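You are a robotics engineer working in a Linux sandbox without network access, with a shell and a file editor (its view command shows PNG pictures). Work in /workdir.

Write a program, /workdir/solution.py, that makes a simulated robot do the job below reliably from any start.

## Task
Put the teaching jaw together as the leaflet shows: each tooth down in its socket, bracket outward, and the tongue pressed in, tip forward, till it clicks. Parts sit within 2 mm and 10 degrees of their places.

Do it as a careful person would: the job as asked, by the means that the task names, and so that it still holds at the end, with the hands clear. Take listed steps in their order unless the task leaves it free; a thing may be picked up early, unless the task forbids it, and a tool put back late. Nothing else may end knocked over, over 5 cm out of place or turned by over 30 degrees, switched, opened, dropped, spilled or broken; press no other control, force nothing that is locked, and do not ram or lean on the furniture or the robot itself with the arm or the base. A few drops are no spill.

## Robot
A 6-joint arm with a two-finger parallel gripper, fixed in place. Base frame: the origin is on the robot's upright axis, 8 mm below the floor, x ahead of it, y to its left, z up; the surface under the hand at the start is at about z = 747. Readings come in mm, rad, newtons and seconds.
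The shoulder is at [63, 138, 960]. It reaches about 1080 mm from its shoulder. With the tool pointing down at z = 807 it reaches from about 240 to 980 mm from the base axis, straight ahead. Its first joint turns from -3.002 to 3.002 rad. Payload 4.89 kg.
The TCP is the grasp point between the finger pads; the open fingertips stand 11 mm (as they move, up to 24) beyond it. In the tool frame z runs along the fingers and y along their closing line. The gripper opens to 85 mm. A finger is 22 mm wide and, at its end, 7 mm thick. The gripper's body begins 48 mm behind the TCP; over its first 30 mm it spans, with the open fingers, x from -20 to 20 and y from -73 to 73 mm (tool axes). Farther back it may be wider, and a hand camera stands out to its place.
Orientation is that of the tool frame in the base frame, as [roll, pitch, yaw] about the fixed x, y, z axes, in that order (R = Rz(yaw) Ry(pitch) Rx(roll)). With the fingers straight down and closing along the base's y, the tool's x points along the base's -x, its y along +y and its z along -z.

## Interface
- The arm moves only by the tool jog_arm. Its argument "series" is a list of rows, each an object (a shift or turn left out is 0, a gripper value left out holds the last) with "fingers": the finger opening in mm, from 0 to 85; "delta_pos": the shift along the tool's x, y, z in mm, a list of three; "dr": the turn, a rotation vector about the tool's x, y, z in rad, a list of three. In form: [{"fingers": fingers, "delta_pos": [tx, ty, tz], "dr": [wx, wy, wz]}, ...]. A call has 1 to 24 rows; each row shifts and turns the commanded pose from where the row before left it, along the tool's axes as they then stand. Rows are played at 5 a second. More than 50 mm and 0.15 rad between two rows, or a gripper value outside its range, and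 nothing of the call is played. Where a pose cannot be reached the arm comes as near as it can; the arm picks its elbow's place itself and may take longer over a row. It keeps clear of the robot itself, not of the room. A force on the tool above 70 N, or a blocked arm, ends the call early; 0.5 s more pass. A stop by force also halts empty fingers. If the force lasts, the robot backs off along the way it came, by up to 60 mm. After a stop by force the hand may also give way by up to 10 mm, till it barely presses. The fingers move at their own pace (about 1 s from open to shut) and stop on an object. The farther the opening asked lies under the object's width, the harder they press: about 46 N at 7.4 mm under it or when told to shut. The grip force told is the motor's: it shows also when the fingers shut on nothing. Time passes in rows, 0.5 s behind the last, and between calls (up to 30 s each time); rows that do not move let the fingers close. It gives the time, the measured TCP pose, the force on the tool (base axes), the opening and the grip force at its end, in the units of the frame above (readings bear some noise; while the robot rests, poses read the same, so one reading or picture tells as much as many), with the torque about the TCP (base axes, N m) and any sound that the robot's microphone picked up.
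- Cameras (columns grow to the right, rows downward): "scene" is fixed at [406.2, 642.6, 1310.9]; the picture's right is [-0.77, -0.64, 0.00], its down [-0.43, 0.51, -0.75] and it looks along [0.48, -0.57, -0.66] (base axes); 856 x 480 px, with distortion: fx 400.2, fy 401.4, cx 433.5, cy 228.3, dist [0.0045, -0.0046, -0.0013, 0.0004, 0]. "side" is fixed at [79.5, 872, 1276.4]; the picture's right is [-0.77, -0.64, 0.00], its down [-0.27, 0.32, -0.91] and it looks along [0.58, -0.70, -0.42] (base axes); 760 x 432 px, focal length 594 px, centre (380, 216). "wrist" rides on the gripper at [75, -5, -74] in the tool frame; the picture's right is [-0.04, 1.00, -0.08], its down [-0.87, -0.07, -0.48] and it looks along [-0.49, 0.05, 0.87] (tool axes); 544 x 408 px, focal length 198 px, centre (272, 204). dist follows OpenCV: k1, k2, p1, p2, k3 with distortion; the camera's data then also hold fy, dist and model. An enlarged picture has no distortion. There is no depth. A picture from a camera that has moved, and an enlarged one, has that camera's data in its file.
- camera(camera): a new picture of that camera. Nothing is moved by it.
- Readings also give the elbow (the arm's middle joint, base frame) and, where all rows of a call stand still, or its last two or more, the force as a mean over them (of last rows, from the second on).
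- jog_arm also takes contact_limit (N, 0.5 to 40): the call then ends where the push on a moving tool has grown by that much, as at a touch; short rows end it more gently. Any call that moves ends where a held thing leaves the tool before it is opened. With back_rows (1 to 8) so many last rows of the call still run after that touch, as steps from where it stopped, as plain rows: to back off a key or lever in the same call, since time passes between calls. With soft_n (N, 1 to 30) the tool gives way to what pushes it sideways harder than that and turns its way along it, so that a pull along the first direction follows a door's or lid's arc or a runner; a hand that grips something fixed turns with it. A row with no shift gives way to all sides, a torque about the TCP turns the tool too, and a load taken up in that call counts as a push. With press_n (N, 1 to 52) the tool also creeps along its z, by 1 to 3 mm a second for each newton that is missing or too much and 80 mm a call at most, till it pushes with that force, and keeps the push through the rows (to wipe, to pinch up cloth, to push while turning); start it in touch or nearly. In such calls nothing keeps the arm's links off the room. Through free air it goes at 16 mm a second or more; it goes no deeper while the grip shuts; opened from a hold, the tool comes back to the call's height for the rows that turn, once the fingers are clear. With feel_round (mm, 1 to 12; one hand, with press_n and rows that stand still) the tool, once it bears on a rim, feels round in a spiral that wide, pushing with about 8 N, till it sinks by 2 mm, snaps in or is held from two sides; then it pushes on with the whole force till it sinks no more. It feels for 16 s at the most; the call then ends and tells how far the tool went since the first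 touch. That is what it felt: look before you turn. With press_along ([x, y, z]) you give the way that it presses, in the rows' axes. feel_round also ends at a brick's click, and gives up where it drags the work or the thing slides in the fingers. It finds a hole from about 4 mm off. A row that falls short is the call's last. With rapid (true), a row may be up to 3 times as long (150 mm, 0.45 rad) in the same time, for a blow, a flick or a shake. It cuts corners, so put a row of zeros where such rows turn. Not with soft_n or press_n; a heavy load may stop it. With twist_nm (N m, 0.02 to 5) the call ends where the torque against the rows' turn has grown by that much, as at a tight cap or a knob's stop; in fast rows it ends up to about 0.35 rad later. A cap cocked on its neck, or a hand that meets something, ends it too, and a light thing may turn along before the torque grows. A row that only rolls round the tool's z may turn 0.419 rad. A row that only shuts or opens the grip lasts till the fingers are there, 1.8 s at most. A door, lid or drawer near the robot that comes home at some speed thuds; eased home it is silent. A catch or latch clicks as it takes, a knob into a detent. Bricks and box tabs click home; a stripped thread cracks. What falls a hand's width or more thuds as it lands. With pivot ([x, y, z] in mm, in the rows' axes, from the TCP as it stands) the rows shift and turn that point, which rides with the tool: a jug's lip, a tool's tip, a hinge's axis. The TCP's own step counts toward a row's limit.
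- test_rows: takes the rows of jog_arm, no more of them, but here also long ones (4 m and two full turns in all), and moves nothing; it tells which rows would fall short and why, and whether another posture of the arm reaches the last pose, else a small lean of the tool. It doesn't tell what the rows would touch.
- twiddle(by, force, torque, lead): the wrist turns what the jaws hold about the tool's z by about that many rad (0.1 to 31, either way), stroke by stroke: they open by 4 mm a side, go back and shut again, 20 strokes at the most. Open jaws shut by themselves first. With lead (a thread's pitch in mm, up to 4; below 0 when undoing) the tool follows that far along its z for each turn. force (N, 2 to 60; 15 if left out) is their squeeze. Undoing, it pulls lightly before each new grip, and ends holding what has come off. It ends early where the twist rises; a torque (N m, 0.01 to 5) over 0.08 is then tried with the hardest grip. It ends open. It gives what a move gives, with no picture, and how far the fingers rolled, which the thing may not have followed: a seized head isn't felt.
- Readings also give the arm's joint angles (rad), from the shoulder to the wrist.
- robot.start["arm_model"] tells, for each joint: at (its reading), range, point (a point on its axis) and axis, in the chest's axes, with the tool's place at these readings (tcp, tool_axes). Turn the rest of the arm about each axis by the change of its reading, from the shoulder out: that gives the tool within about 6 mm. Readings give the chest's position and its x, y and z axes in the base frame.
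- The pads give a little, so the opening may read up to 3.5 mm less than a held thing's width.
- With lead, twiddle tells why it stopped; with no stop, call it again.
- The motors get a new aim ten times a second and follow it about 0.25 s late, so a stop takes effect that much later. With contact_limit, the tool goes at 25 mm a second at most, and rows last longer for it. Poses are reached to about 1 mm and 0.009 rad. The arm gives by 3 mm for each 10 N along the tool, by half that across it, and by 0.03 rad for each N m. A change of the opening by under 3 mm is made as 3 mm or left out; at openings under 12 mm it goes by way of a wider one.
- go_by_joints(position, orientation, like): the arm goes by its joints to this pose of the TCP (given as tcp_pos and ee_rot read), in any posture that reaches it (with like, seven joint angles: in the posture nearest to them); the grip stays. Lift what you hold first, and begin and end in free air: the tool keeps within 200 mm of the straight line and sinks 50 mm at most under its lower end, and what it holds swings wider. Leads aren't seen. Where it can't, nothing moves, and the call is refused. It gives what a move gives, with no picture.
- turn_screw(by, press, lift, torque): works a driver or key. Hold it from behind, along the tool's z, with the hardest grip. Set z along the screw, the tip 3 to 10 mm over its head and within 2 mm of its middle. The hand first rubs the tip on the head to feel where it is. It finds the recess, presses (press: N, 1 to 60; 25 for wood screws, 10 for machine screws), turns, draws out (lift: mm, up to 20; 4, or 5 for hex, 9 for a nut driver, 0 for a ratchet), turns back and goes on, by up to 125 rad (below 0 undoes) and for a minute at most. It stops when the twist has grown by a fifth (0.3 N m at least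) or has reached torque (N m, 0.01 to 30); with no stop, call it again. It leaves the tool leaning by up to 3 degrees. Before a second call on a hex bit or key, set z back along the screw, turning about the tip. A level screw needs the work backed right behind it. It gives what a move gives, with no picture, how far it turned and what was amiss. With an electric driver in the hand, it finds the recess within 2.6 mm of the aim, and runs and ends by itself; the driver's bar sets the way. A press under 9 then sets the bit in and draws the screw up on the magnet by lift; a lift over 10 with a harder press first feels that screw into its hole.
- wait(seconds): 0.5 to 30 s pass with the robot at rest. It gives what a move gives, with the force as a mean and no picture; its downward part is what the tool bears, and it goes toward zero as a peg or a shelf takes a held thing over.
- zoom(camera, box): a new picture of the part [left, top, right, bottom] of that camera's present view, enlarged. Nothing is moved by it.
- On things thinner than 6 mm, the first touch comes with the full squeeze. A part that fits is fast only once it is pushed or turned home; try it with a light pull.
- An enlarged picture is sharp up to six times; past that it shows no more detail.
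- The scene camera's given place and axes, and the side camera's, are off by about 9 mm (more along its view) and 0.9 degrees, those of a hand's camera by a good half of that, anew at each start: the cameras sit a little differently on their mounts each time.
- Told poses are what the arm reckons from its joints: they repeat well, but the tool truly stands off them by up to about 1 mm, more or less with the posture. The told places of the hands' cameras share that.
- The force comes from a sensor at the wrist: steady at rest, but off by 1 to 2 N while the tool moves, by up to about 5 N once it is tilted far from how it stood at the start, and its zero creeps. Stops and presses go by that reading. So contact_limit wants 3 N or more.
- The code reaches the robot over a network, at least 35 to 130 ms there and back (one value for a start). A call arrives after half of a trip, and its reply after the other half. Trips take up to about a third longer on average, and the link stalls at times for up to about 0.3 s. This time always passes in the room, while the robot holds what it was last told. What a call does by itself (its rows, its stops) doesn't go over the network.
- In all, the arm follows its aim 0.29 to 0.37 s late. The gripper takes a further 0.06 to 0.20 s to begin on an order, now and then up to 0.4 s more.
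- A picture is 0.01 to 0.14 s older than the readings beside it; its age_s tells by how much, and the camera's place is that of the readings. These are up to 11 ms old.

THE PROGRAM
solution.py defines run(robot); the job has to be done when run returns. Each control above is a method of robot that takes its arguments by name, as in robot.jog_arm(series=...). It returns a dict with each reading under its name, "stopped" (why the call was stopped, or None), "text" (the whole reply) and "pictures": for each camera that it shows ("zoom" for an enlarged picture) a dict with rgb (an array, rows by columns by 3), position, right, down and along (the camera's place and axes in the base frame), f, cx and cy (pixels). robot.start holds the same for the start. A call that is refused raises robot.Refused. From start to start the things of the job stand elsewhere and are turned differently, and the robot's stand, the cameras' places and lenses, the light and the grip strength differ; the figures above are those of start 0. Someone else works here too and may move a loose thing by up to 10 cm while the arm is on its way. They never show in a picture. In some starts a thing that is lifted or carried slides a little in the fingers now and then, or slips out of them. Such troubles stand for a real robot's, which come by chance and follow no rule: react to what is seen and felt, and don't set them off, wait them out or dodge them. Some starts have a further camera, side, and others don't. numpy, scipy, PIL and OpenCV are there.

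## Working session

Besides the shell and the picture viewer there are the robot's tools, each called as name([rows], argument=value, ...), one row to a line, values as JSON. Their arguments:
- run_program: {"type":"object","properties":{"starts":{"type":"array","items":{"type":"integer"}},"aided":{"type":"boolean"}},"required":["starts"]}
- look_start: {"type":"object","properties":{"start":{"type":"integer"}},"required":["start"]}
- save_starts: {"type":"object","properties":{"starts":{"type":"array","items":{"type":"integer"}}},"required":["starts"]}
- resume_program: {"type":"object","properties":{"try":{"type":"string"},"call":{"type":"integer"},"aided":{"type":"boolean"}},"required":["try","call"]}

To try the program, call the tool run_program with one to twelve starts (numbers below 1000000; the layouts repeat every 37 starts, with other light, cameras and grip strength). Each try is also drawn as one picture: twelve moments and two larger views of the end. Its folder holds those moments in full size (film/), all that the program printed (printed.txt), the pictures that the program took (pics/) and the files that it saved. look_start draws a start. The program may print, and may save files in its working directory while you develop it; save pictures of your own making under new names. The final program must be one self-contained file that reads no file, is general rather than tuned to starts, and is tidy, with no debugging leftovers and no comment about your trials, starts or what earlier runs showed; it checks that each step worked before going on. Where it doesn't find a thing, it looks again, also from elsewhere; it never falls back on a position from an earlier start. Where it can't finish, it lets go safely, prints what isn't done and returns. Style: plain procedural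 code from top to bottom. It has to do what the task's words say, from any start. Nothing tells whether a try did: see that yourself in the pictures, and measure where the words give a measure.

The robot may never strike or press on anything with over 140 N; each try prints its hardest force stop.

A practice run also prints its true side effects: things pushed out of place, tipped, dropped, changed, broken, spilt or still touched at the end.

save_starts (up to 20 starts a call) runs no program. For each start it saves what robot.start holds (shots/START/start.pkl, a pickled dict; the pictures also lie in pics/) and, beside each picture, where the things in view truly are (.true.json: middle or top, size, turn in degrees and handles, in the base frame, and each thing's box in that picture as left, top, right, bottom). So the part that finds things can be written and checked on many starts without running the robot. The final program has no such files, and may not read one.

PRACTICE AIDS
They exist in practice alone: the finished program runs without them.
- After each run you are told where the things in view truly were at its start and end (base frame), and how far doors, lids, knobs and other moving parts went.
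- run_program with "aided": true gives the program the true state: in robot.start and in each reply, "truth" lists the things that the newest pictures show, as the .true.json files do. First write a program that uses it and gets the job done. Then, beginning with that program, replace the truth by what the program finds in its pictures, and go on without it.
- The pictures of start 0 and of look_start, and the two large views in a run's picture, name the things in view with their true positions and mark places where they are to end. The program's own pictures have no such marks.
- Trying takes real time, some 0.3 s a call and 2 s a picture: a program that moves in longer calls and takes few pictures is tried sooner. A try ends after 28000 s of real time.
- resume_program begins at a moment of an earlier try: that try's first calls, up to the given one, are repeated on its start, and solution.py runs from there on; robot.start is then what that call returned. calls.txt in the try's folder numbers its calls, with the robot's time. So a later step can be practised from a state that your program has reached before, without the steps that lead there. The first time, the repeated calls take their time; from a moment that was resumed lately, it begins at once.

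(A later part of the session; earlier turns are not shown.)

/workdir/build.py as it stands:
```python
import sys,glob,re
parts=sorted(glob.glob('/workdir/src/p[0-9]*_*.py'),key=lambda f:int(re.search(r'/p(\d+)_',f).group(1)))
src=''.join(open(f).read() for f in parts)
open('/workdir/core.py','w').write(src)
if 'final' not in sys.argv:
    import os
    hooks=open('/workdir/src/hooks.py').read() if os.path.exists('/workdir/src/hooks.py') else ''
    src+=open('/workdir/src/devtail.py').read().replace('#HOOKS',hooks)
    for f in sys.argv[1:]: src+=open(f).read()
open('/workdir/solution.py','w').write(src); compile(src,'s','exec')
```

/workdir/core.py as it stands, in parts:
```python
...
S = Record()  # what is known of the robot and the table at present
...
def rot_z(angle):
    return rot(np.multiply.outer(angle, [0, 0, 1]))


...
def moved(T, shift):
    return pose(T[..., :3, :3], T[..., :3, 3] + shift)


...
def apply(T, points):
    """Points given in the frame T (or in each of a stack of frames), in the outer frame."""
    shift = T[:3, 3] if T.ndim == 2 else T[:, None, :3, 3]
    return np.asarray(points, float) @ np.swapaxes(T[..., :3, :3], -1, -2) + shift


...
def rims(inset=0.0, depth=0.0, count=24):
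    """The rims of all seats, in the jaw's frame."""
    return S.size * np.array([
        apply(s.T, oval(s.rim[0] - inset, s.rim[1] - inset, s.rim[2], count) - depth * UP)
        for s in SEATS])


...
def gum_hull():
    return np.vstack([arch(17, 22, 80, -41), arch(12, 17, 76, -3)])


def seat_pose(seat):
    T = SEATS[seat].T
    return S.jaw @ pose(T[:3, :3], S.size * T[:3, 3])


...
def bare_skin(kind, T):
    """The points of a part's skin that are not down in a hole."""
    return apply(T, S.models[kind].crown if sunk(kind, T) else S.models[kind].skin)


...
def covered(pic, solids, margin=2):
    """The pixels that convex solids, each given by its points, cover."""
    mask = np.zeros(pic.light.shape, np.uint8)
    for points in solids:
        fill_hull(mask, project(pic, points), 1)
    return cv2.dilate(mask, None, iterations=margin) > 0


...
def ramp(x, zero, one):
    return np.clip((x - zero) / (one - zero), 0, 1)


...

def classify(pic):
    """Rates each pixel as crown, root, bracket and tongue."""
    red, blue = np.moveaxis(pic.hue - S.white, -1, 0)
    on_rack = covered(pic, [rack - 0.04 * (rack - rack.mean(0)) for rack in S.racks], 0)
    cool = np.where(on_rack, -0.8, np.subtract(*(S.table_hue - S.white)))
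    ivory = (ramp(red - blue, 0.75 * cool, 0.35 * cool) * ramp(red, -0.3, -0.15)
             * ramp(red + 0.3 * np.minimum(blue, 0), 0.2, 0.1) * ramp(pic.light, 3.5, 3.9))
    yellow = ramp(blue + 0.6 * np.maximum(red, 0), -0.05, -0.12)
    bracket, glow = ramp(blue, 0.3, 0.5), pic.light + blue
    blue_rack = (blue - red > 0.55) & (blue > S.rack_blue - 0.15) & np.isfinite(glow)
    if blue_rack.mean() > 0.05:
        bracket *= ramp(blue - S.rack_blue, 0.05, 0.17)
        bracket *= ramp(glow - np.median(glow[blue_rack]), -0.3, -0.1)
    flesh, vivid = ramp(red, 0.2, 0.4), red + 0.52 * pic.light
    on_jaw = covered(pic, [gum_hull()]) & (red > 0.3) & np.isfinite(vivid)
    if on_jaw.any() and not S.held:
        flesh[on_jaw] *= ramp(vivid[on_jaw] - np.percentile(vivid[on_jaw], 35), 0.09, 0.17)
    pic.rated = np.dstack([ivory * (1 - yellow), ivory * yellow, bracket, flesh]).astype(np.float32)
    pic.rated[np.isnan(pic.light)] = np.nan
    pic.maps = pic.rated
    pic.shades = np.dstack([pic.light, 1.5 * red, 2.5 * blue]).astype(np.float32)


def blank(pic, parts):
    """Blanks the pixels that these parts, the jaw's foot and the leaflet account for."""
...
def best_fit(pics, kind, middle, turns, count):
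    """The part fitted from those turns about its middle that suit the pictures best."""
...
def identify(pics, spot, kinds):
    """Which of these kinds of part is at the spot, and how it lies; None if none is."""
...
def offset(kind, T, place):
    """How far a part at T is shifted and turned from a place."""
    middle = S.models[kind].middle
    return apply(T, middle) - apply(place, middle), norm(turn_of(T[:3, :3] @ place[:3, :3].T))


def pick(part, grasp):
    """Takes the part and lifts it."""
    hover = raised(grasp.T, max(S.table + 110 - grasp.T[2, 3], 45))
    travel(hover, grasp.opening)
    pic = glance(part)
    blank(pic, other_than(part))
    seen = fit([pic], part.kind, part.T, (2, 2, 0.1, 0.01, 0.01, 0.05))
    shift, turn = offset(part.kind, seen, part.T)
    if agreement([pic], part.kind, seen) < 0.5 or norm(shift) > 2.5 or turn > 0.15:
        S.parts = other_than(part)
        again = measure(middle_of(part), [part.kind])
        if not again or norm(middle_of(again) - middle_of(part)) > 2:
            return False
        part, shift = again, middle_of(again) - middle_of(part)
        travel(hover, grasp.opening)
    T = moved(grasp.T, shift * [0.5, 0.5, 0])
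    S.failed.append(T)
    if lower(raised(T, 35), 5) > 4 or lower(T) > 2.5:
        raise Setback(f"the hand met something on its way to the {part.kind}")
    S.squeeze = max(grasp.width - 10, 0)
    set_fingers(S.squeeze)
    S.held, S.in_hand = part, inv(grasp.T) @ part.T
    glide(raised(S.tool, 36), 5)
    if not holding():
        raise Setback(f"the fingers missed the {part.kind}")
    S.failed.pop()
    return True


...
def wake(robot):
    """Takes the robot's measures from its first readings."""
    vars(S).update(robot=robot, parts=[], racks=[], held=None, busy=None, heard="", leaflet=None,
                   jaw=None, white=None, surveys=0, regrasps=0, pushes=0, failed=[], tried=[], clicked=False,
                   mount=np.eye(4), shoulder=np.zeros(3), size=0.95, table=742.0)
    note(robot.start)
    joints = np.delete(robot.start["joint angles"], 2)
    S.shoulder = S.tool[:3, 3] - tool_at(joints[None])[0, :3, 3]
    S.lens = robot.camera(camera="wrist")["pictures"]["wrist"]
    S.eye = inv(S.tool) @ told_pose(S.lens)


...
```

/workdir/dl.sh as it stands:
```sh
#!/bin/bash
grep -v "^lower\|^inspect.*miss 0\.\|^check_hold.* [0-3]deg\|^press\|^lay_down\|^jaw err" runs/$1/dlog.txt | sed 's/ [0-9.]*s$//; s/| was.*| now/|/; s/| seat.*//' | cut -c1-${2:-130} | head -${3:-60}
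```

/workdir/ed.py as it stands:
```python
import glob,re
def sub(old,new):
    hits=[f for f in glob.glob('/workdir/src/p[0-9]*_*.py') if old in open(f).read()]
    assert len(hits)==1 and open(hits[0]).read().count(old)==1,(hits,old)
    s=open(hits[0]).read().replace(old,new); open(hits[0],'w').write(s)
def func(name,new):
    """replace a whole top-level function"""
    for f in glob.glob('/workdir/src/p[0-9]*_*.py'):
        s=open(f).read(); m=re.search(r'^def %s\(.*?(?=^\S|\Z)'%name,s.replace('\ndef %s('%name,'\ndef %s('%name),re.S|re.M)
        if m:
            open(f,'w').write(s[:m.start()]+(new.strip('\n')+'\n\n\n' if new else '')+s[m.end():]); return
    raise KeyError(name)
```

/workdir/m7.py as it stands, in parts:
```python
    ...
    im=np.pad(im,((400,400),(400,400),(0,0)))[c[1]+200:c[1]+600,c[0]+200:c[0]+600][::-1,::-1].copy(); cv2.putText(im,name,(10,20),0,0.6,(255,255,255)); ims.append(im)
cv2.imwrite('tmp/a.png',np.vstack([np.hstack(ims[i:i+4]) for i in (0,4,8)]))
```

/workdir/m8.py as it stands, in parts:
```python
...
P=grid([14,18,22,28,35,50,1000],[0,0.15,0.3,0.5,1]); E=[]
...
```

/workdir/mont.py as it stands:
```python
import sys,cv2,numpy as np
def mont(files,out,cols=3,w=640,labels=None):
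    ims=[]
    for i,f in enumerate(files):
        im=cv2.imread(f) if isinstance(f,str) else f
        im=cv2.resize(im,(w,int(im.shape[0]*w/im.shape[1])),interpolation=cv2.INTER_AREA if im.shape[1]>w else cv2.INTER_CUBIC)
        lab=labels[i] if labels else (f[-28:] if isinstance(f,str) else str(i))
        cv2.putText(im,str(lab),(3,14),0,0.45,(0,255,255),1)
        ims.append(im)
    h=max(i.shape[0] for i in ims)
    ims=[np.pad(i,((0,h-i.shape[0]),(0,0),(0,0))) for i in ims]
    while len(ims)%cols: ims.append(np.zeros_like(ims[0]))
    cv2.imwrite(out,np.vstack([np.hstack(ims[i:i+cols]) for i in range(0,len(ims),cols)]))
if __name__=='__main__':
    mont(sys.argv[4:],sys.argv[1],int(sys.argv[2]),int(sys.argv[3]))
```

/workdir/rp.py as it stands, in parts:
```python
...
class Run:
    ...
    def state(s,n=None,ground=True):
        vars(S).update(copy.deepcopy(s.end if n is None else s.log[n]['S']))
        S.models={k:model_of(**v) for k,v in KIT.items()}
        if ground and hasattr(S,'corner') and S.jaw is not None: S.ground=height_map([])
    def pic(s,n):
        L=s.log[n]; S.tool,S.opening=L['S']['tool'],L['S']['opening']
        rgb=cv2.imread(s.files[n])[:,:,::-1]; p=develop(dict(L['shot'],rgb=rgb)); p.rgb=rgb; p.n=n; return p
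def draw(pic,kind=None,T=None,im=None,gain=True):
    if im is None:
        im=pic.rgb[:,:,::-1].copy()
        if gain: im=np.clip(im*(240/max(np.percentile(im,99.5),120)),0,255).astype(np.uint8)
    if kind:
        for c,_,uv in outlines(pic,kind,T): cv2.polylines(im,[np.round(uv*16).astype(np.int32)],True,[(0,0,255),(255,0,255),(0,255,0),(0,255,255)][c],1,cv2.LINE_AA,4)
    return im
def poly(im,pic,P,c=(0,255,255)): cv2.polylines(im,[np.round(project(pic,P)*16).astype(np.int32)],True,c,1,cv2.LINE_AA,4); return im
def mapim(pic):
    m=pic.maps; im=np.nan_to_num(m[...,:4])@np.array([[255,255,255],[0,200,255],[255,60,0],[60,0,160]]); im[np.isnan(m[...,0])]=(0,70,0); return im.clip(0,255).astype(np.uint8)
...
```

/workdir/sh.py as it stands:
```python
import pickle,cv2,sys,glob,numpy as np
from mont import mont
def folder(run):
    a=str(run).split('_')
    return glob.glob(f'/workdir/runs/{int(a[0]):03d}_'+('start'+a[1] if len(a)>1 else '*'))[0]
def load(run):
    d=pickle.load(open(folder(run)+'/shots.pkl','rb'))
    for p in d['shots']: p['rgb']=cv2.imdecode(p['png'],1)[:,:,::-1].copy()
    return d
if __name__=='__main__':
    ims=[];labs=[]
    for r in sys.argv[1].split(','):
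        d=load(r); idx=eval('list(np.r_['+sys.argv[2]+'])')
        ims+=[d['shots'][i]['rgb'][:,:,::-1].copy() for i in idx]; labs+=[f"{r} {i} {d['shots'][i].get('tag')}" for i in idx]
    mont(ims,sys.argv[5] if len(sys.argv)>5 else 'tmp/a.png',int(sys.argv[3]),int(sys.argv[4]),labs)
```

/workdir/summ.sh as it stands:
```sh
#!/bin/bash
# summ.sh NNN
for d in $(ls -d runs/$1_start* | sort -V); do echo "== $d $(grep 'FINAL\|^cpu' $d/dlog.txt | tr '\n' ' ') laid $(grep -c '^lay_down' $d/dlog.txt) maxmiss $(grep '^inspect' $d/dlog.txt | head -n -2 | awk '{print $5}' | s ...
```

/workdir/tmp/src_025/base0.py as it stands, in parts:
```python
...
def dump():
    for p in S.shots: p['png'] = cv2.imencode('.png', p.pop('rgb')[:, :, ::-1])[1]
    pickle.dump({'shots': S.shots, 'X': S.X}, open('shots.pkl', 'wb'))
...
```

run_program(starts=[1,4,5,7,8,9,10,13], aided=true)

```text
start 1: the program ran to its end; ended at 870 s after 476 calls; force stops 0; side effects: none; picture: runs/025_start1/film.png
truly, at the start (base frame, mm): teaching jaw middle [806.0, 318.0, 757.0], turned -88.0 degrees; incisor middle [611.0, 230.0, 738.0], turned -119.0 degrees; incisor middle [762.0, 684.0, 738.0], turned -41.0 degrees; incisor middle [678.0, -15.0, 738.0], turned 32.0 degrees; incisor middle [810.0, 121.0, 768.0], turned 79.0 degrees; canine tooth middle [809.0, 583.0, 772.0], turned 118.0 degrees; canine tooth middle [746.0, 63.0, 771.0], turned 80.0 degrees; premolar middle [750.0, 576.0, 768.0], turned -96.0 degrees; premolar middle [626.0, 131.0, 740.0], turned 103.0 degrees; premolar middle [817.0, 522.0, 767.0], turned 97.0 degrees; premolar middle [903.0, 182.0, 740.0], turned -25.0 degrees; large molar middle [624.0, 434.0, 757.0], turned -143.0 degrees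; large molar middle [806.0, 59.0, 766.0], turned 90.0 degrees; small molar middle [750.0, 125.0, 765.0], turned 176.0 degrees; small molar middle [757.0, 514.0, 766.0], turned -76.0 degrees; model tongue middle [869.0, 51.0, 775.0], turned 176.0 degrees
truly, at the end (base frame, mm): teaching jaw middle [806.0, 318.0, 757.0], turned -88.0 degrees; incisor middle [738.0, 306.0, 784.0], turned -77.0 degrees; incisor middle [737.0, 325.0, 784.0], turned -100.0 degrees; incisor middle [746.0, 288.0, 784.0], turned -57.0 degrees; incisor middle [744.0, 343.0, 784.0], turned -120.0 degrees; canine tooth middle [758.0, 360.0, 787.0], turned -137.0 degrees; canine tooth middle [761.0, 272.0, 787.0], turned -40.0 degrees; premolar middle [798.0, 385.0, 783.0], turned -159.0 degrees; premolar middle [781.0, 259.0, 783.0], turned -28.0 degrees; premolar middle [777.0, 374.0, 783.0], turned -149.0 degrees; premolar middle [803.0, 250.0, 783.0], turned -19.0 degrees; large molar middle [833.0, 242.0, 782.0], turned -11.0 degrees; large molar middle [827.0, 394.0, 782.0], turned -167.0 degrees; small molar middle [862.0, 400.0, 782.0], turned -175.0 degrees; small molar middle [867.0, 239.0, 782.0], turned -1.0 degrees; model tongue middle [836.0, 319.0, 775.0], turned -88.0 degrees
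The jaw is put together.

start 4: the program ran to its end; ended at 936 s after 479 calls; force stops 0; side effects: none; picture: runs/025_start4/film.png
truly, at the start (base frame, mm): teaching jaw middle [714.0, 386.0, 755.0], turned -85.0 degrees; incisor middle [570.0, 485.0, 736.0], turned -35.0 degrees; incisor middle [728.0, 711.0, 736.0], turned 87.0 degrees; incisor middle [618.0, 222.0, 736.0], turned 141.0 degrees; incisor middle [748.0, 165.0, 766.0], turned -61.0 degrees; canine tooth middle [738.0, 630.0, 768.0], turned 108.0 degrees; canine tooth middle [713.0, 92.0, 769.0], turned -99.0 degrees; premolar middle [682.0, 625.0, 764.0], turned 87.0 degrees; premolar middle [580.0, 242.0, 738.0], turned 121.0 degrees; premolar middle [743.0, 572.0, 765.0], turned -75.0 degrees; premolar middle [832.0, 383.0, 738.0], turned -23.0 degrees; large molar middle [626.0, 620.0, 763.0], turned 91.0 degrees; large molar middle [767.0, 110.0, 763.0], turned -66.0 degrees; small molar middle [695.0, 147.0, 762.0], turned 109.0 degrees; small molar middle [687.0, 567.0, 764.0], turned -108.0 degrees; model tongue middle [825.0, 125.0, 771.0], turned 20.0 degrees
truly, at the end (base frame, mm): teaching jaw middle [714.0, 386.0, 755.0], turned -85.0 degrees; incisor middle [649.0, 389.0, 780.0], turned -96.0 degrees; incisor middle [659.0, 355.0, 780.0], turned -52.0 degrees; incisor middle [651.0, 371.0, 780.0], turned -76.0 degrees; incisor middle [654.0, 407.0, 780.0], turned -116.0 degrees; canine tooth middle [666.0, 423.0, 783.0], turned -134.0 degrees; canine tooth middle [674.0, 341.0, 783.0], turned -37.0 degrees; premolar middle [703.0, 449.0, 779.0], turned -152.0 degrees; premolar middle [693.0, 330.0, 779.0], turned -24.0 degrees; premolar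 middle [683.0, 438.0, 779.0], turned -140.0 degrees; premolar middle [714.0, 322.0, 779.0], turned -18.0 degrees; large molar middle [730.0, 459.0, 778.0], turned -163.0 degrees; large molar middle [743.0, 316.0, 778.0], turned -6.0 degrees; small molar middle [776.0, 316.0, 778.0], turned 2.0 degrees; small molar middle [762.0, 466.0, 778.0], turned -174.0 degrees; model tongue middle [742.0, 388.0, 771.0], turned -87.0 degrees
The jaw is put together.

start 5: the program ran to its end; ended at 905 s after 482 calls; force stops 0; side effects: none; picture: runs/025_start5/film.png
truly, at the start (base frame, mm): teaching jaw middle [694.0, 304.0, 764.0], turned -75.0 degrees; incisor middle [550.0, 400.0, 745.0], turned -82.0 degrees; incisor middle [675.0, 669.0, 745.0], turned -174.0 degrees; incisor middle [557.0, 114.0, 745.0], turned -172.0 degrees; incisor middle [776.0, 95.0, 774.0], turned 104.0 degrees; canine tooth middle [710.0, 554.0, 778.0], turned -58.0 degrees; canine tooth middle [726.0, 30.0, 777.0], turned 96.0 degrees; premolar middle [653.0, 550.0, 773.0], turned -84.0 degrees; premolar middle [722.0, 183.0, 747.0], turned 166.0 degrees; premolar middle [714.0, 495.0, 774.0], turned -75.0 degrees; premolar middle [843.0, 275.0, 747.0], turned 91.0 degrees; large molar middle [596.0, 546.0, 772.0], turned -84.0 degrees; large molar middle [783.0, 36.0, 772.0], turned 96.0 degrees; small molar middle [719.0, 89.0, 772.0], turned 85.0 degrees; small molar middle [657.0, 491.0, 771.0], turned 94.0 degrees; model tongue middle [843.0, 38.0, 780.0], turned 6.0 degrees
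truly, at the end (base frame, mm): teaching jaw middle [694.0, 304.0, 764.0], turned -75.0 degrees; incisor middle [629.0, 297.0, 790.0], turned -87.0 degrees; incisor middle [644.0, 264.0, 790.0], turned -43.0 degrees; incisor middle [633.0, 278.0, 790.0], turned -64.0 degrees; incisor middle [631.0, 315.0, 790.0], turned -107.0 degrees; canine tooth middle [661.0, 252.0, 792.0], turned -25.0 degrees; canine tooth middle [640.0, 333.0, 792.0], turned -122.0 degrees; premolar middle [672.0, 365.0, 788.0], turned -148.0 degrees; premolar middle [682.0, 244.0, 788.0], turned -17.0 degrees; premolar middle [705.0, 240.0, 788.0], turned -7.0 degrees; premolar middle [655.0, 350.0, 788.0], turned -136.0 degrees; large molar middle [734.0, 240.0, 788.0], turned 3.0 degrees; large molar middle [698.0, 380.0, 788.0], turned -154.0 degrees; small molar middle [729.0, 392.0, 787.0], turned -163.0 degrees; small molar middle [767.0, 244.0, 787.0], turned 12.0 degrees; model tongue middle [721.0, 311.0, 780.0], turned -77.0 degrees
The jaw is put together.

start 7: the program ran to its end; ended at 1658 s after 860 calls; force stops 0; side effects: none; picture: runs/025_start7/film.png
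truly, at the start (base frame, mm): teaching jaw middle [708.0, 342.0, 767.0], turned 87.0 degrees; incisor middle [819.0, 621.0, 749.0], turned 150.0 degrees; incisor middle [687.0, 699.0, 749.0], turned 65.0 degrees; incisor middle [570.0, 233.0, 749.0], turned -42.0 degrees; incisor middle [704.0, 134.0, 777.0], turned 92.0 degrees; canine tooth middle [638.0, 615.0, 780.0], turned 77.0 degrees; canine tooth middle [661.0, 68.0, 780.0], turned -107.0 degrees; premolar middle [585.0, 602.0, 775.0], turned 104.0 degrees; premolar middle [514.0, 140.0, 751.0], turned 32.0 degrees; premolar middle [652.0, 561.0, 775.0], turned 104.0 degrees; premolar middle [803.0, 174.0, 751.0], turned 45.0 degrees; large molar middle [532.0, 589.0, 776.0], turned -66.0 degrees; large molar middle [714.0, 79.0, 775.0], turned 101.0 degrees; small molar middle [650.0, 124.0, 775.0], turned -70.0 degrees; small molar middle [599.0, 548.0, 774.0], turned 104.0 degrees; model tongue middle [771.0, 86.0, 783.0], turned 12.0 degrees
truly, at the end (base frame, mm): teaching jaw middle [703.0, 341.0, 767.0], turned 86.0 degrees; incisor middle [761.0, 363.0, 792.0], turned 119.0 degrees; incisor middle [765.0, 328.0, 792.0], turned 77.0 degrees; incisor middle [766.0, 346.0, 792.0], turned 98.0 degrees; incisor middle [757.0, 313.0, 792.0], turned 56.0 degrees; canine tooth middle [749.0, 378.0, 794.0], turned 134.0 degrees; canine tooth middle [744.0, 299.0, 794.0], turned 39.0 degrees; premolar middle [713.0, 402.0, 790.0], turned 156.0 degrees; premolar middle [725.0, 287.0, 790.0], turned 25.0 degrees; premolar middle [732.0, 392.0, 790.0], turned 147.0 degrees; premolar middle [705.0, 280.0, 790.0], turned 17.0 degrees; large molar middle [677.0, 274.0, 790.0], turned 8.0 degrees; large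 molar middle [687.0, 412.0, 790.0], turned 164.0 degrees; small molar middle [656.0, 418.0, 789.0], turned 173.0 degrees; small molar middle [646.0, 272.0, 789.0], turned 2.0 degrees; model tongue middle [676.0, 343.0, 783.0], turned 86.0 degrees
Looking again, since the tongue did not go home.
Looking again, since no loose tongue was found.
Looking again, since the hand met something on its way to the tongue.
Looking again, since the hand met something on its way to the tongue.
Looking again, since no loose tongue was found.
Looking again, since a move was refused: 85.90239123060468 is not a number from 0 to 85.
Looking again, since the tongue did not go home.
Not in place: tongue

start 8: the program ran to its end; ended at 1020 s after 538 calls; force stops 0; side effects: none; picture: runs/025_start8/film.png
truly, at the start (base frame, mm): teaching jaw middle [750.0, 279.0, 775.0], turned -83.0 degrees; incisor middle [619.0, 473.0, 755.0], turned 121.0 degrees; incisor middle [888.0, 561.0, 785.0], turned 97.0 degrees; incisor middle [599.0, 130.0, 755.0], turned -140.0 degrees; incisor middle [797.0, 76.0, 785.0], turned 103.0 degrees; canine tooth middle [829.0, 554.0, 789.0], turned 83.0 degrees; canine tooth middle [717.0, 120.0, 757.0], turned -173.0 degrees; premolar middle [769.0, 547.0, 784.0], turned 92.0 degrees; premolar middle [932.0, 38.0, 757.0], turned -67.0 degrees; premolar middle [836.0, 493.0, 784.0], turned 97.0 degrees; premolar middle [914.0, 210.0, 757.0], turned 73.0 degrees; large molar middle [709.0, 540.0, 783.0], turned 97.0 degrees; large molar middle [812.0, 16.0, 784.0], turned -99.0 degrees; small molar middle [739.0, 62.0, 783.0], turned 14.0 degrees; small molar middle [776.0, 486.0, 783.0], turned 97.0 degrees; model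 tongue middle [874.0, 26.0, 792.0], turned 14.0 degrees
truly, at the end (base frame, mm): teaching jaw middle [750.0, 279.0, 775.0], turned -83.0 degrees; incisor middle [680.0, 281.0, 802.0], turned -97.0 degrees; incisor middle [692.0, 245.0, 802.0], turned -52.0 degrees; incisor middle [683.0, 262.0, 802.0], turned -74.0 degrees; incisor middle [686.0, 299.0, 802.0], turned -115.0 degrees; canine tooth middle [698.0, 317.0, 805.0], turned -131.0 degrees; canine tooth middle [708.0, 230.0, 805.0], turned -36.0 degrees; premolar middle [737.0, 346.0, 801.0], turned -153.0 degrees; premolar middle [729.0, 219.0, 801.0], turned -22.0 degrees; premolar middle [752.0, 211.0, 801.0], turned -14.0 degrees; premolar middle [716.0, 333.0, 801.0], turned -144.0 degrees; large molar middle [782.0, 206.0, 800.0], turned -6.0 degrees; large molar middle [765.0, 357.0, 800.0], turned -162.0 degrees; small molar middle [799.0, 366.0, 799.0], turned -171.0 degrees; small molar middle [817.0, 206.0, 799.0], turned 4.0 degrees; model tongue middle [779.0, 282.0, 792.0], turned -85.0 degrees
Looking again, since stopped in row 16: the held thing left the tool; the commanded pose is now the measured one.
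The jaw is put together.

start 9: the program ran to its end; ended at 937 s after 494 calls; force stops 0; side effects: none; picture: runs/025_start9/film.png
truly, at the start (base frame, mm): teaching jaw middle [676.0, 222.0, 758.0], turned -4.0 degrees; incisor middle [652.0, 389.0, 768.0], turned 93.0 degrees; incisor middle [716.0, 578.0, 738.0], turned 180.0 degrees; incisor middle [625.0, -53.0, 768.0], turned 91.0 degrees; incisor middle [743.0, 11.0, 768.0], turned -87.0 degrees; canine tooth middle [768.0, 455.0, 771.0], turned 102.0 degrees; canine tooth middle [685.0, -51.0, 772.0], turned 63.0 degrees; premolar middle [709.0, 452.0, 767.0], turned 118.0 degrees; premolar middle [576.0, 25.0, 740.0], turned 69.0 degrees; premolar middle [771.0, 394.0, 766.0], turned 93.0 degrees; premolar middle [802.0, 25.0, 768.0], turned -101.0 degrees; large molar middle [494.0, 336.0, 757.0], turned -62.0 degrees; large molar middle [744.0, -50.0, 766.0], turned 91.0 degrees; small molar middle [683.0, 10.0, 766.0], turned -99.0 degrees; small molar middle [712.0, 391.0, 765.0], turned 100.0 degrees; model tongue middle [806.0, -53.0, 774.0], turned 1.0 degrees
truly, at the end (base frame, mm): teaching jaw middle [676.0, 222.0, 758.0], turned -4.0 degrees; incisor middle [699.0, 160.0, 784.0], turned 28.0 degrees; incisor middle [681.0, 154.0, 784.0], turned 9.0 degrees; incisor middle [645.0, 164.0, 784.0], turned -33.0 degrees; incisor middle [662.0, 156.0, 784.0], turned -16.0 degrees; canine tooth middle [630.0, 179.0, 787.0], turned -53.0 degrees; canine tooth middle [716.0, 173.0, 787.0], turned 45.0 degrees; premolar middle [609.0, 221.0, 783.0], turned -77.0 degrees; premolar middle [731.0, 191.0, 783.0], turned 59.0 degrees; premolar middle [742.0, 212.0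, 783.0], turned 64.0 degrees; premolar middle [617.0, 199.0, 783.0], turned -63.0 degrees; large molar middle [752.0, 241.0, 782.0], turned 72.0 degrees; large molar middle [602.0, 251.0, 782.0], turned -83.0 degrees; small molar middle [759.0, 275.0, 781.0], turned 83.0 degrees; small molar middle [601.0, 285.0, 781.0], turned -91.0 degrees; model tongue middle [678.0, 252.0, 774.0], turned -5.0 degrees
Looking again, since the arm fell short of its aim.
The jaw is put together.

start 10: the program ran to its end; ended at 1066 s after 523 calls; force stops 0; side effects: none; picture: runs/025_start10/film.png
truly, at the start (base frame, mm): teaching jaw middle [605.0, 413.0, 772.0], turned -93.0 degrees; incisor middle [454.0, 266.0, 752.0], turned 108.0 degrees; incisor middle [548.0, 731.0, 752.0], turned 10.0 degrees; incisor middle [576.0, 67.0, 752.0], turned -154.0 degrees; incisor middle [677.0, 224.0, 782.0], turned 108.0 degrees; canine tooth middle [605.0, 659.0, 785.0], turned -77.0 degrees; canine tooth middle [639.0, 147.0, 786.0], turned 135.0 degrees; premolar middle [546.0, 648.0, 782.0], turned -71.0 degrees; premolar middle [536.0, 245.0, 754.0], turned -5.0 degrees; premolar middle [616.0, 598.0, 783.0], turned -55.0 degrees; premolar middle [725.0, 350.0, 754.0], turned 58.0 degrees; large molar middle [409.0, 475.0, 772.0], turned -150.0 degrees; large molar middle [696.0, 165.0, 780.0], turned 108.0 degrees; small molar middle [620.0, 206.0, 780.0], turned 118.0 degrees; small molar middle [557.0, 587.0, 780.0], turned 100.0 degrees; model tongue middle [758.0, 181.0, 789.0], turned 18.0 degrees
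truly, at the end (base frame, mm): teaching jaw middle [605.0, 413.0, 772.0], turned -93.0 degrees; incisor middle [536.0, 408.0, 799.0], turned -82.0 degrees; incisor middle [542.0, 389.0, 799.0], turned -62.0 degrees; incisor middle [537.0, 427.0, 799.0], turned -108.0 degrees; incisor middle [545.0, 444.0, 799.0], turned -124.0 degrees; canine tooth middle [560.0, 460.0, 802.0], turned -142.0 degrees; canine tooth middle [555.0, 372.0, 802.0], turned -45.0 degrees; premolar middle [595.0, 346.0, 798.0], turned -22.0 degrees; premolar middle [581.0, 472.0, 798.0], turned -153.0 degrees; premolar middle [603.0, 481.0, 798.0], turned -166.0 degrees; premolar middle [574.0, 357.0, 798.0], turned -34.0 degrees; large molar middle [624.0, 336.0, 797.0], turned -15.0 degrees; large molar middle [633.0, 488.0, 797.0], turned -172.0 degrees; small molar middle [658.0, 329.0, 796.0], turned -6.0 degrees; small molar middle [668.0, 490.0, 796.0], turned -178.0 degrees; model tongue middle [635.0, 411.0, 789.0], turned -94.0 degrees
The jaw is put together.

start 13: the program ran to its end; ended at 926 s after 493 calls; force stops 0; side effects: none; picture: runs/025_start13/film.png
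truly, at the start (base frame, mm): teaching jaw middle [757.0, 207.0, 767.0], turned -101.0 degrees; incisor middle [800.0, 333.0, 749.0], turned 178.0 degrees; incisor middle [876.0, 474.0, 776.0], turned 92.0 degrees; incisor middle [664.0, -74.0, 777.0], turned 79.0 degrees; incisor middle [778.0, -24.0, 776.0], turned -96.0 degrees; canine tooth middle [820.0, 473.0, 780.0], turned -117.0 degrees; canine tooth middle [719.0, -77.0, 779.0], turned 86.0 degrees; premolar middle [765.0, 471.0, 776.0], turned -80.0 degrees; premolar middle [643.0, 115.0, 751.0], turned -129.0 degrees; premolar middle [822.0, 416.0, 775.0], turned 92.0 degrees; premolar middle [917.0, 19.0, 751.0], turned 78.0 degrees; large molar middle [639.0, 358.0, 767.0], turned -99.0 degrees; large molar middle [775.0, -81.0, 776.0], turned 105.0 degrees; small molar middle [723.0, -21.0, 774.0], turned 176.0 degrees; small molar middle [767.0, 414.0, 775.0], turned -112.0 degrees; model tongue middle [833.0, -88.0, 782.0], turned 177.0 degrees
truly, at the end (base frame, mm): teaching jaw middle [757.0, 207.0, 767.0], turned -101.0 degrees; incisor middle [697.0, 193.0, 791.0], turned -74.0 degrees; incisor middle [707.0, 242.0, 791.0], turned -133.0 degrees; incisor middle [697.0, 228.0, 791.0], turned -114.0 degrees; incisor middle [694.0, 211.0, 791.0], turned -89.0 degrees; canine tooth middle [722.0, 255.0, 794.0], turned -151.0 degrees; canine tooth middle [707.0, 176.0, 794.0], turned -53.0 degrees; premolar middle [765.0, 269.0, 790.0], turned -171.0 degrees; premolar middle [743.0, 264.0, 790.0], turned -163.0 degrees; premolar middle [740.0, 147.0, 790.0], turned -28.0 degrees; premolar middle [722.0, 160.0, 790.0], turned -41.0 degrees; large molar middle [765.0, 134.0, 790.0], turned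 -24.0 degrees; large molar middle [792.0, 271.0, 790.0], turned 178.0 degrees; small molar middle [795.0, 124.0, 789.0], turned -14.0 degrees; small molar middle [824.0, 269.0, 789.0], turned 170.0 degrees; model tongue middle [784.0, 201.0, 783.0], turned -102.0 degrees
The jaw is put together.
```

```bash
cd /workdir && ./summ.sh 025 100 8
```

```text
== runs/025_start1 FINAL worst mm, yaw, tilt [1.6 1.6 2. ] cpu 48 pics 159 calls 476  laid 1 maxmiss 0.6
== runs/025_start4 FINAL worst mm, yaw, tilt [1.7 5.  2. ] cpu 47 pics 159 calls 479  laid 1 maxmiss 0.8
== runs/025_start5 FINAL worst mm, yaw, tilt [2.1 3.5 5. ] cpu 52 pics 165 calls 482  laid 0 maxmiss 0.5
== runs/025_start7 FINAL worst mm, yaw, tilt [1.3 3.1 0. ] cpu 145 pics 310 calls 859  laid 2 maxmiss inf
best_push c362 #129 lean 17 shift [-45.  -42.6   0. ] from [812.1 629.9 750.7] 11.6s
  ! settle c468 #158 the tongue did not go home
pick c563 #201 MOVED 0.6s
pick c571 #205 MOVED 0.6s
  ! pick c579 #209 the hand met something on its way to the tongue
pick c606 #220 MOVED 0.5s
  ! pick c614 #224 the hand met something on its way to the tongue
best_push c641 #235 lean 0 shift [-60.2 -14.6   0. ] from [684.7 347.7 805. ] 13.6s
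== runs/025_start8 FINAL worst mm, yaw, tilt [1.7 2.6 3. ] cpu 86 pics 178 calls 538  laid 0 maxmiss 0.6
  ! insert c253 #97 stopped in row 16: the held thing left the tool; the commanded pose is now the m
best_push c326 #122 lean 9 shift [-62.    1.3   0. ] from [705.3 119.1 759.1] 12.4s
best_push c337 #125 lean 9 shift [-38.4  11.1   0. ] from [683.7 120.2 759.5] 15.4s
== runs/025_start9 FINAL worst mm, yaw, tilt [2.2 3.5 1. ] cpu 70 pics 166 calls 494  laid 0 maxmiss 0.6
best_push c210 #84 lean 9 shift [-15.3  60.1   0. ] from [575.   36.9 742.8] 16.3s
  ! pick c345 #123 the arm fell short of its aim
== runs/025_start10 FINAL worst mm, yaw, tilt [1.5 3.6 4. ] cpu 84 pics 169 calls 523  laid 2 maxmiss 0.7
best_push c208 #84 lean 9 shift [-60.2 -14.6   0. ] from [546.7 249.9 756.6] 12.4s
best_push c363 #128 lean 9 shift [-60.2 -14.6   0. ] from [564.2  67.4 753.1] 11.8s
== runs/025_start13 FINAL worst mm, yaw, tilt [2.  4.9 2. ] cpu 52 pics 169 calls 493  laid 0 maxmiss 0.9
pick c252 #96 MOVED 0.4s
pick c260 #100 MOVED 0.3s
pick c329 #122 MOVED 0.3s
pick c420 #150 MOVED 0.3s
```

```bash
cd /workdir && sed -n '/best_grasp.*tongue/,$p' runs/025_start7/dlog.txt | sed 's/ [0-9.]*s$//; s/| was.*| now/|/; s/| seat.*//' | cut -c1-135 | head -24; echo ...; tail -22 runs/025_start7/dlog.txt | sed 's/ [0-9.]*s$//; s/| was.*| now/|/; s/| seat.*//' | cut -c1-135; grep -B1 "fell short" runs/025_start9/dlog.txt | cut -c1-150; grep -B2 MOVED runs/025_start13/dlog.txt | cut -c1-110 | head -8
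```

```text
best_grasp c453 #155 tongue [771.6  86.2 787.3] tilt 1: cost 1.0 lean 0 w 49.5 +14 y[-1. -0.  0.] z[-0. -0. -1.] at [-0.1  7.   4.9]
check_hold c461 #156 [ 0.3 -0.1 -0.3] 2deg |  d[0.1 0.3 1. ] tilt 1/2 yaw 0 | open 49.2
lower c465 #158 short 2.0 F[ 0.3 -1.2  4.5]
insert c460 #156 seat 14 lean 1 rel [ 0.4 -0.1  2.1] 1deg
inspect c468 #158 miss inf score 0.69 [0.6 0.6 1.1] 11deg | seen  d[-0.1  0.2  0. ] tilt 11/0 yaw 0 
  ! settle c468 #158 the tongue did not go home
  ident #167 [675.5 345.7 785.2] None
survey c477 #161 lack [0, 0, 0, 0, 0, 1] racks 2
  ident #176 [683.6 343.5 785.8] None
survey c496 #170 lack [0, 0, 0, 0, 0, 1] racks 2
  ident #185 [713.9 311.2 787. ] None
  ident #188 [677.9 345.1 787.1] None
survey c514 #179 lack [0, 0, 0, 0, 0, 1] racks 2
  ident #198 [679.7 344.3 786.6] tongue 0.56  d[ 3.6  4.6 23.6] tilt 136/0 yaw -109
survey c544 #192 lack [0, 0, 0, 0, 0, 0] racks 2
best_grasp c563 #201 tongue [684.6 351.4 804.7] tilt 137: cost 10.5 lean 11 w 49.2 +14 y[-0.9 -0.   0.5] z[0.4 0.4 0.8] at [ 9.  10.9 2
  ident #202 [684.6 351.4 804.7] tongue 0.54  d[-1.9 -0.5 12. ] tilt 31/0 yaw 5
pick c563 #201 MOVED
best_grasp c571 #205 tongue [679.1 345.7 799.4] tilt 32: cost 11.3 lean 22 w 48.5 +14 y[ 0.9 -0.   0.5] z[ 0.5 -0.4 -0.8] at [ 7.8  0.9
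  ident #206 [679.1 345.7 799.4] tongue 0.55  d[-0.8  3.9 19.7] tilt 143/0 yaw 61
pick c571 #205 MOVED
best_grasp c579 #209 tongue [680.6 350.3 800.4] tilt 144: cost 9.6 lean 11 w 49.8 +14 y[-0.9 -0.  -0.3] z[-0.2 -0.7  0.7] at [ -5.9 -11
lower c582 #210 short 13.7 F[1.5 0.7 1.4]
  ! pick c579 #209 the hand met something on its way to the tongue
...
lower c795 #294 short 1.1 F[ 0.2  1.2 -0.7]
  ident #294 [545.7 413.5 767.1] tongue 0.95  d[0.4 0.4 0.7] tilt 1/0 yaw 0
lay_down c790 #293 done
best_grasp c805 #297 tongue [546.6 414.4 766.7] tilt 2: cost 1.0 lean 0 w 49.6 +14 y[ 1. -0. -0.] z[-0.  0. -1.] at [-0.1  7.   4.6]
lower c807 #298 short -1.0 F[0.1 0.  0.4]
check_hold c812 #298 [-0.3  0.2 -0.3] 1deg |  d[ 0.3 -0.2  0.6] tilt 1/2 yaw -1 | open 49.5
lower c816 #300 short 11.3 F[0.  0.9 0.1]
check_hold c819 #300 [0.2 0.  0.2] 0deg |  d[-0.2  0.2  0.8] tilt 0/3 yaw 0 | open 49.5
check_hold c823 #302 [-0.4  0.  -0.3] 1deg |  d[-0.2  0.7 -0.3] tilt 1/3 yaw 0 | open 49.5
lower c826 #303 short 10.9 F[ 0.2  0.2 -0.5]
check_hold c829 #303 [0.7 0.2 0.6] 4deg |  d[ 0.5 -0.2 -0.6] tilt 3/5 yaw 0 | open 49.5
lower c833 #305 short 1.2 F[0.7 0.2 2.7]
insert c811 #298 seat 14 lean 6 rel [-3.6  0.5  1.2] 0deg
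inspect c836 #305 miss 3.2 score 0.74 [-4.   0.2  1.2] 1deg | seen  d[0.1 0.7 0.1] tilt 0/0 yaw 0 
lower c841 #307 short 1.2 F[0.6 0.5 0.3]
lower c842 #307 short 10.5 F[0.3 1.  0.7]
press c840 #307 True heardsnap
inspect c851 #307 miss 3.4 score 0.74 [-4.4 -0.1 -0.3] 1deg | seen  d[-0.3  0.5 -0.4] tilt 1/0 yaw 0 
  ! settle c836 #305 the tongue did not go home
FINAL worst mm, yaw, tilt [1.3 3.1 0. ]
cpu 145 pics 310 calls 859
jaw err [-1.1 -0.2  0.1] size 0.6 table -0.4 lack [0, 0, 0, 0, 0, 0]
best_grasp c345 #123 incisor [705.2 583.2 739.7] tilt 82: cost 3.2 lean 65 w 19.9 +14 y[0.  1.  0.2] z[ 0.3  0.2 -0.9] at [-4.3  0.2  3.8] 1.2s
  ! pick c345 #123 the arm fell short of its aim
best_grasp c252 #96 premolar [822.1 415.6 786.6] tilt 2: cost 1.4 lean 0 w 23.4 +14 y[ 0. -1. -0.] z[ 0.  0. -
  ident #97 [822.1 415.6 786.6] premolar 0.89  d[ 0.4 -0.8  0.5] tilt 2/0 yaw 0 0.1s
pick c252 #96 MOVED 0.4s
best_grasp c260 #100 premolar [765.2 471.2 787. ] tilt 2: cost 1.3 lean 0 w 23.5 +14 y[-0. -1.  0.] z[ 0. -0. 
  ident #101 [765.2 471.2 787. ] premolar 0.88  d[-0.8  0.   0.4] tilt 0/0 yaw 0 0.1s
pick c260 #100 MOVED 0.3s
--
best_grasp c329 #122 canine [820.4 473.1 791.2] tilt 2: cost 1.7 lean 11 w 22.2 +14 y[ 0.  1. -0.] z[-0.2 -0. 
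```

```bash
cd /workdir && cat > n5.py <<'E'
from rp import *
r=Run('25_7'); ims=[]
for n in (158,159,167,168,301):
    r.state(n); p=r.pic(n); classify(p); blank(p,[q for q in S.parts if q.kind!='tongue'])
    im=draw(p,'tongue' if n!=301 else None,seat_pose(14))
    if n==301: poly(im,p,apply(S.jaw,rims()[14]))
    cv2.putText(im,str(n),(10,20),0,0.6,(255,255,255)); ims.append(np.vstack([cv2.resize(x,(360,270)) for x in (im,mapim(p))]))
cv2.imwrite('tmp/a.png',np.hstack(ims))
E
python3 n5.py
```

```text
(no output)
```

View /workdir/tmp/a.png

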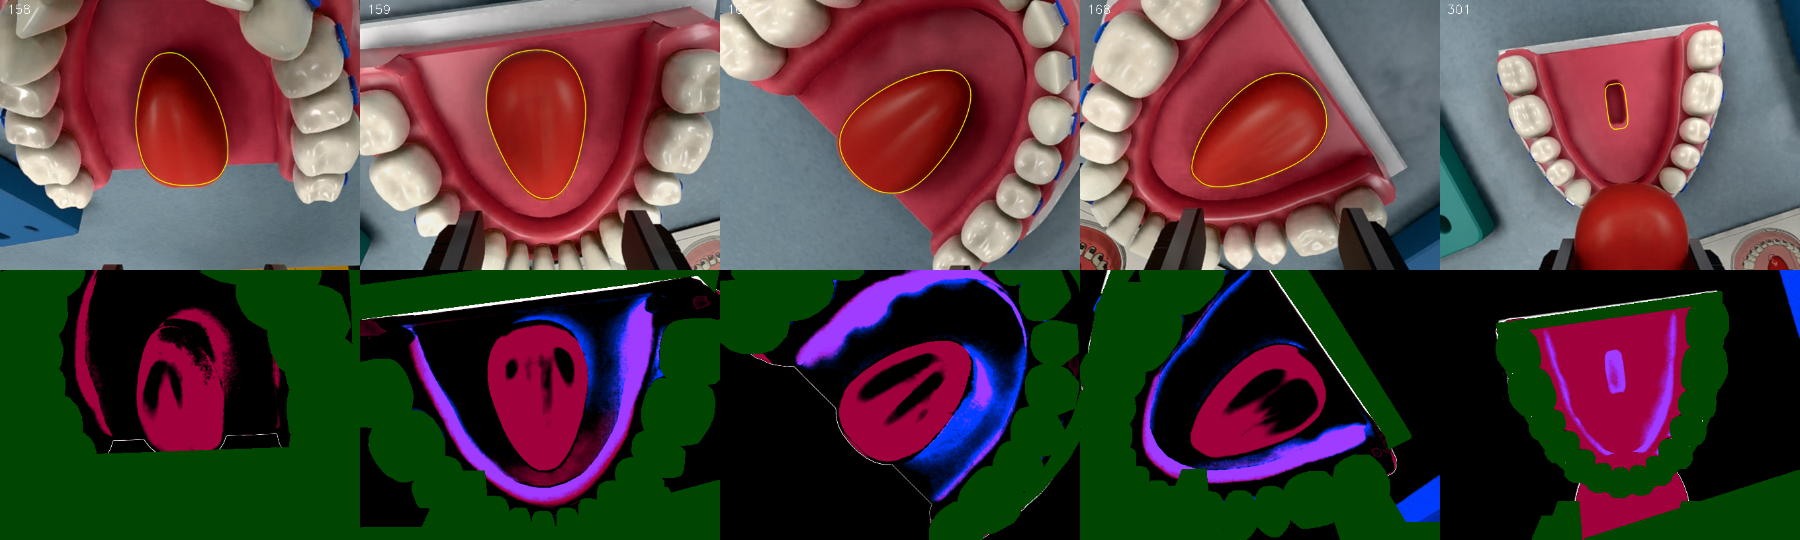

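```bash
cd /workdir && cat > n6.py <<'E'
from rp import *
D=[]
for d in sorted(glob.glob('runs/01[789]_*')+glob.glob('runs/02[345]_*')):
    name='%d_%s'%(int(d.split('/')[1][:3]),d.split('start')[1]); r=Run(name)
    ns=[n for n,L in enumerate(r.log) if 'inspect' in L['who'] and L['S'].get('busy') is not None and L['S']['busy'].kind=='tongue'][:2]
    if not ns: continue
    A,B=[],[]
    for n in ns:
        r.state(n); p=r.pic(n); classify(p); blank(p,[q for q in S.parts if q.kind!='tongue']); ok=np.isfinite(p.maps[...,0])
        f=np.dstack([p.hue-S.white,p.light]); t=covered(p,[apply(seat_pose(14),S.models['tongue'].crown)],0).astype(np.uint8)
        A.append(f[ok&(cv2.erode(t,None,iterations=6)>0)][::7]); B.append(f[ok&(cv2.dilate(t,None,iterations=6)==0)&covered(p,[gum_hull()],0)&(f[...,0]>0.3)][::7])
    A,B=np.vstack(A),np.vstack(B); D.append((name,A,B,ns))
    h=lambda f:np.expm1(f[:,1])/np.expm1(f[:,0]); v=lambda f:f[:,0]+0.52*f[:,2]; P=lambda x:np.percentile(x,[5,50,95])
    print(name,'hue',P(h(A)),P(h(B)),'vivid',P(v(A)),P(v(B)))
pickle.dump(D,open('tmp/tg.pkl','wb'))
E
python3 n6.py
```

```text
Traceback (most recent call last):
  File "/workdir/n6.py", line 9, in <module>
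    r.state(n); p=r.pic(n); classify(p); blank(p,[q for q in S.parts if q.kind!='tongue']); ok=np.isfinite(p.maps[...,0])
                                         ~~~~~^^^^^^^^^^^^^^^^^^^^^^^^^^^^^^^^^^^^^^^^^^^^
  File "/workdir/core.py", line 817, in blank
    stand = apply(S.leaflet.T, np.vstack([side, side * [1, -1, 1]]) * S.leaflet.size)
                               ~~~~~~~~~~~~~~~~~~~~~~~~~~~~~~~~~~~~~^~~~~~~~~~~~~~~~
ValueError: operands could not be broadcast together with shapes (6,3) (2,) 
```

```bash
cd /workdir && sed -i "s/01\[789\]/01[9]/" n6.py && python3 n6.py
```

```text
19_11 hue [0.32 0.34 0.37] [0.18 0.23 0.26] vivid [3.   3.25 3.41] [2.83 2.95 3.07]
19_16 hue [0.2  0.22 0.24] [0.09 0.16 0.24] vivid [3.02 3.27 3.47] [2.64 2.85 3.04]
19_2 hue [0.18 0.21 0.23] [-0.05 -0.    0.04] vivid [3.06 3.2  3.29] [2.8  2.93 3.06]
19_28 hue [0.11 0.12 0.14] [0.25 0.29 0.32] vivid [3.07 3.27 3.37] [2.95 3.11 3.31]
19_29 hue [0.29 0.3  0.34] [0.09 0.15 0.22] vivid [3.05 3.2  3.31] [2.71 2.93 3.13]
19_33 hue [0.21 0.28 0.3 ] [0.23 0.28 0.36] vivid [3.01 3.19 3.27] [2.79 2.97 3.14]
23_15 hue [-0.08 -0.06 -0.05] [0.16 0.21 0.24] vivid [3.06 3.21 3.28] [2.88 3.   3.13]
24_36 hue [0.34 0.36 0.38] [0.06 0.12 0.18] vivid [3.06 3.32 3.58] [2.76 2.94 3.12]
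25_1 hue [0.06 0.08 0.1 ] [0.15 0.2  0.25] vivid [3.14 3.34 3.44] [2.89 3.03 3.17]
25_10 hue [0.01 0.03 0.05] [-0.01  0.05  0.08] vivid [2.96 3.12 3.19] [2.82 2.98 3.16]
25_13 hue [0.04 0.06 0.08] [0.08 0.12 0.16] vivid [3.13 3.3  3.44] [2.88 3.02 3.18]
25_4 hue [0.21 0.22 0.24] [0.03 0.08 0.1 ] vivid [3.14 3.39 3.58] [2.83 2.99 3.11]
25_5 hue [-0.13 -0.11 -0.04] [0.11 0.17 0.2 ] vivid [3.16 3.31 3.39] [2.88 3.05 3.23]
25_7 hue [-0.05 -0.03  0.  ] [0.14 0.18 0.23] vivid [3.16 3.32 3.4 ] [2.89 3.15 3.42]
25_8 hue [-0.02  0.01  0.03] [0.21 0.26 0.28] vivid [3.03 3.16 3.23] [2.83 2.95 3.07]
25_9 hue [0.24 0.26 0.28] [0.17 0.23 0.28] vivid [3.01 3.21 3.36] [2.85 2.97 3.16]
```

```bash
cd /workdir && cat > e.py <<'E'
from ed import *
sub("""    flesh, vivid = ramp(red, 0.2, 0.4), red + 0.52 * pic.light
    on_jaw = covered(pic, [gum_hull()]) & (red > 0.3) & np.isfinite(vivid)
    if on_jaw.any() and not S.held:
        flesh[on_jaw] *= ramp(vivid[on_jaw] - np.percentile(vivid[on_jaw], 35), 0.09, 0.17)
    pic.rated = np.dstack([ivory * (1 - yellow), ivory * yellow, bracket, flesh]).astype(np.float32)
""","""    flesh = rate_tongue(pic, red, blue)
    pic.rated = np.dstack([ivory * (1 - yellow), ivory * yellow, bracket, flesh]).astype(np.float32)
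""")
sub('''def classify(pic):''','''def rate_tongue(pic, red, blue):
    """Rates each pixel as tongue, which is more vivid than the gum and may differ in tint."""
    flesh, vivid = ramp(red, 0.2, 0.4), red + 0.52 * pic.light
    pic.tint = np.expm1(blue) / np.expm1(red).clip(0.1) + 0 * vivid
    on_jaw = covered(pic, [gum_hull()]) & (red > 0.3) & np.isfinite(vivid)
    if on_jaw.any() and not S.held:
        vivid, tint = vivid[on_jaw] - np.percentile(vivid[on_jaw], 35), pic.tint[on_jaw]
        odds = ramp(vivid, 0.05, 0.21)
        if S.tongue_tint is not None:
            odds += 10 * (abs(tint - np.median(tint[vivid <= 0])) - abs(tint - S.tongue_tint))
        flesh[on_jaw] *= ramp(odds, 0.25, 0.75)
    return flesh


def classify(pic):''')
sub("""    T = moved(grasp.T, shift * [0.5, 0.5, 0])
""","""    if part.kind == "tongue" and S.tongue_tint is None:
        S.tongue_tint = np.nanmedian(pic.tint[covered(pic, [bare_skin(part.kind, part.T)], 0)])
    T = moved(grasp.T, shift * [0.5, 0.5, 0])
""")
sub("jaw=None, white=None,","jaw=None, white=None, tongue_tint=None,")
E
python3 e.py; python3 build.py; sed -i "s/^        vars(S).update(copy.deepcopy(s.end/        vars(S).update(tongue_tint=None,regrasps=0,pushes=0); vars(S).update(copy.deepcopy(s.end/" rp.py; cat > n7.py <<'E'
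from rp import *
ims=[]
for name,A,B,ns in pickle.load(open('tmp/tg.pkl','rb'))+[('25_7',0,0,[167,168,169]),('25_7',0,0,[176,177,178])]:
    r=Run(name); m=max(n for n,L in enumerate(r.log[:ns[0]]) if L['who'][-3:-1]==['pick','glance']); r.state(m); p=r.pic(m); classify(p)
    tint=np.nanmedian(p.tint[covered(p, [bare_skin('tongue', S.busy.T)], 0)])
    r.state(ns[0]); S.tongue_tint=tint; pics=[r.pic(n) for n in ns]
    for p in pics: classify(p); blank(p,[q for q in S.parts if q.kind!='tongue'])
    place=seat_pose(14); spot=apply(place,S.models['tongue'].middle)
    a=best_fit(pics,'tongue',spot,place[:3,:3]@rot_z([0,np.pi]),2); b=identify(pics,spot+[8,5,0],['tongue'])
    o=lambda q:q and '%.2f %s %.0f'%(q.score,offset('tongue',q.T,place)[0].round(1),np.degrees(offset('tongue',q.T,place)[1]))
    print(name,'%.2f'%tint,o(a),'|',o(b)); ims.append(cv2.resize(mapim(pics[0]),(240,180)))
cv2.imwrite('tmp/a.png',np.vstack([np.hstack(ims[i:i+6]) for i in (0,6,12)]))
E
python3 n7.py
```

```text
19_11 0.34 0.93 [0.3 0.1 1.4] 1 | 0.93 [0.3 0.1 1.4] 1
19_16 0.22 0.88 [-0.2  0.5  0.9] 1 | 0.88 [-0.2  0.5  0.9] 1
19_2 0.21 0.93 [ 0.6 -0.2  1.7] 1 | 0.93 [ 0.6 -0.2  1.7] 1
19_28 0.13 0.91 [ 0.  -0.1  1.9] 2 | 0.91 [ 0.  -0.2  1.9] 2
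19_29 0.31 0.91 [-0.1  0.1  2. ] 1 | 0.91 [-0.1  0.1  2. ] 1
19_33 0.28 0.79 [-0.2  0.7  1.3] 4 | 0.79 [-0.2  0.6  1.3] 4
23_15 -0.06 0.92 [-0.1  0.1  1.8] 2 | 0.92 [-0.1  0.1  1.8] 2
24_36 0.35 0.90 [-0.3  0.1  2. ] 1 | 0.90 [-0.3  0.1  2. ] 1
25_1 0.08 0.92 [-0.3  0.1  1.7] 1 | 0.92 [-0.3  0.1  1.7] 1
25_10 0.04 0.68 [0.6 0.1 0.7] 2 | 0.68 [0.6 0.1 0.7] 2
25_13 0.06 0.92 [-0.   0.2  2. ] 1 | 0.91 [-0.   0.3  2. ] 1
25_4 0.23 0.94 [-0.3 -0.1  1.9] 2 | 0.94 [-0.3 -0.1  1.9] 2
25_5 -0.11 0.93 [ 0.2 -0.1  2. ] 2 | 0.93 [ 0.2 -0.1  2.1] 2
25_7 -0.04 0.92 [0.2 0.  1.5] 2 | 0.92 [0.2 0.  1.6] 2
25_8 0.02 0.94 [-1.  -0.2  1.5] 2 | 0.94 [-1.  -0.2  1.5] 2
25_9 0.27 0.82 [ 0.2 -0.3  1. ] 3 | 0.82 [ 0.2 -0.3  1. ] 3
25_7 -0.04 0.95 [0.4 0.1 1.5] 2 | 0.95 [0.4 0.2 1.6] 2
25_7 -0.04 0.93 [0.3 0.3 1.3] 3 | 0.93 [0.3 0.3 1.3] 3
```

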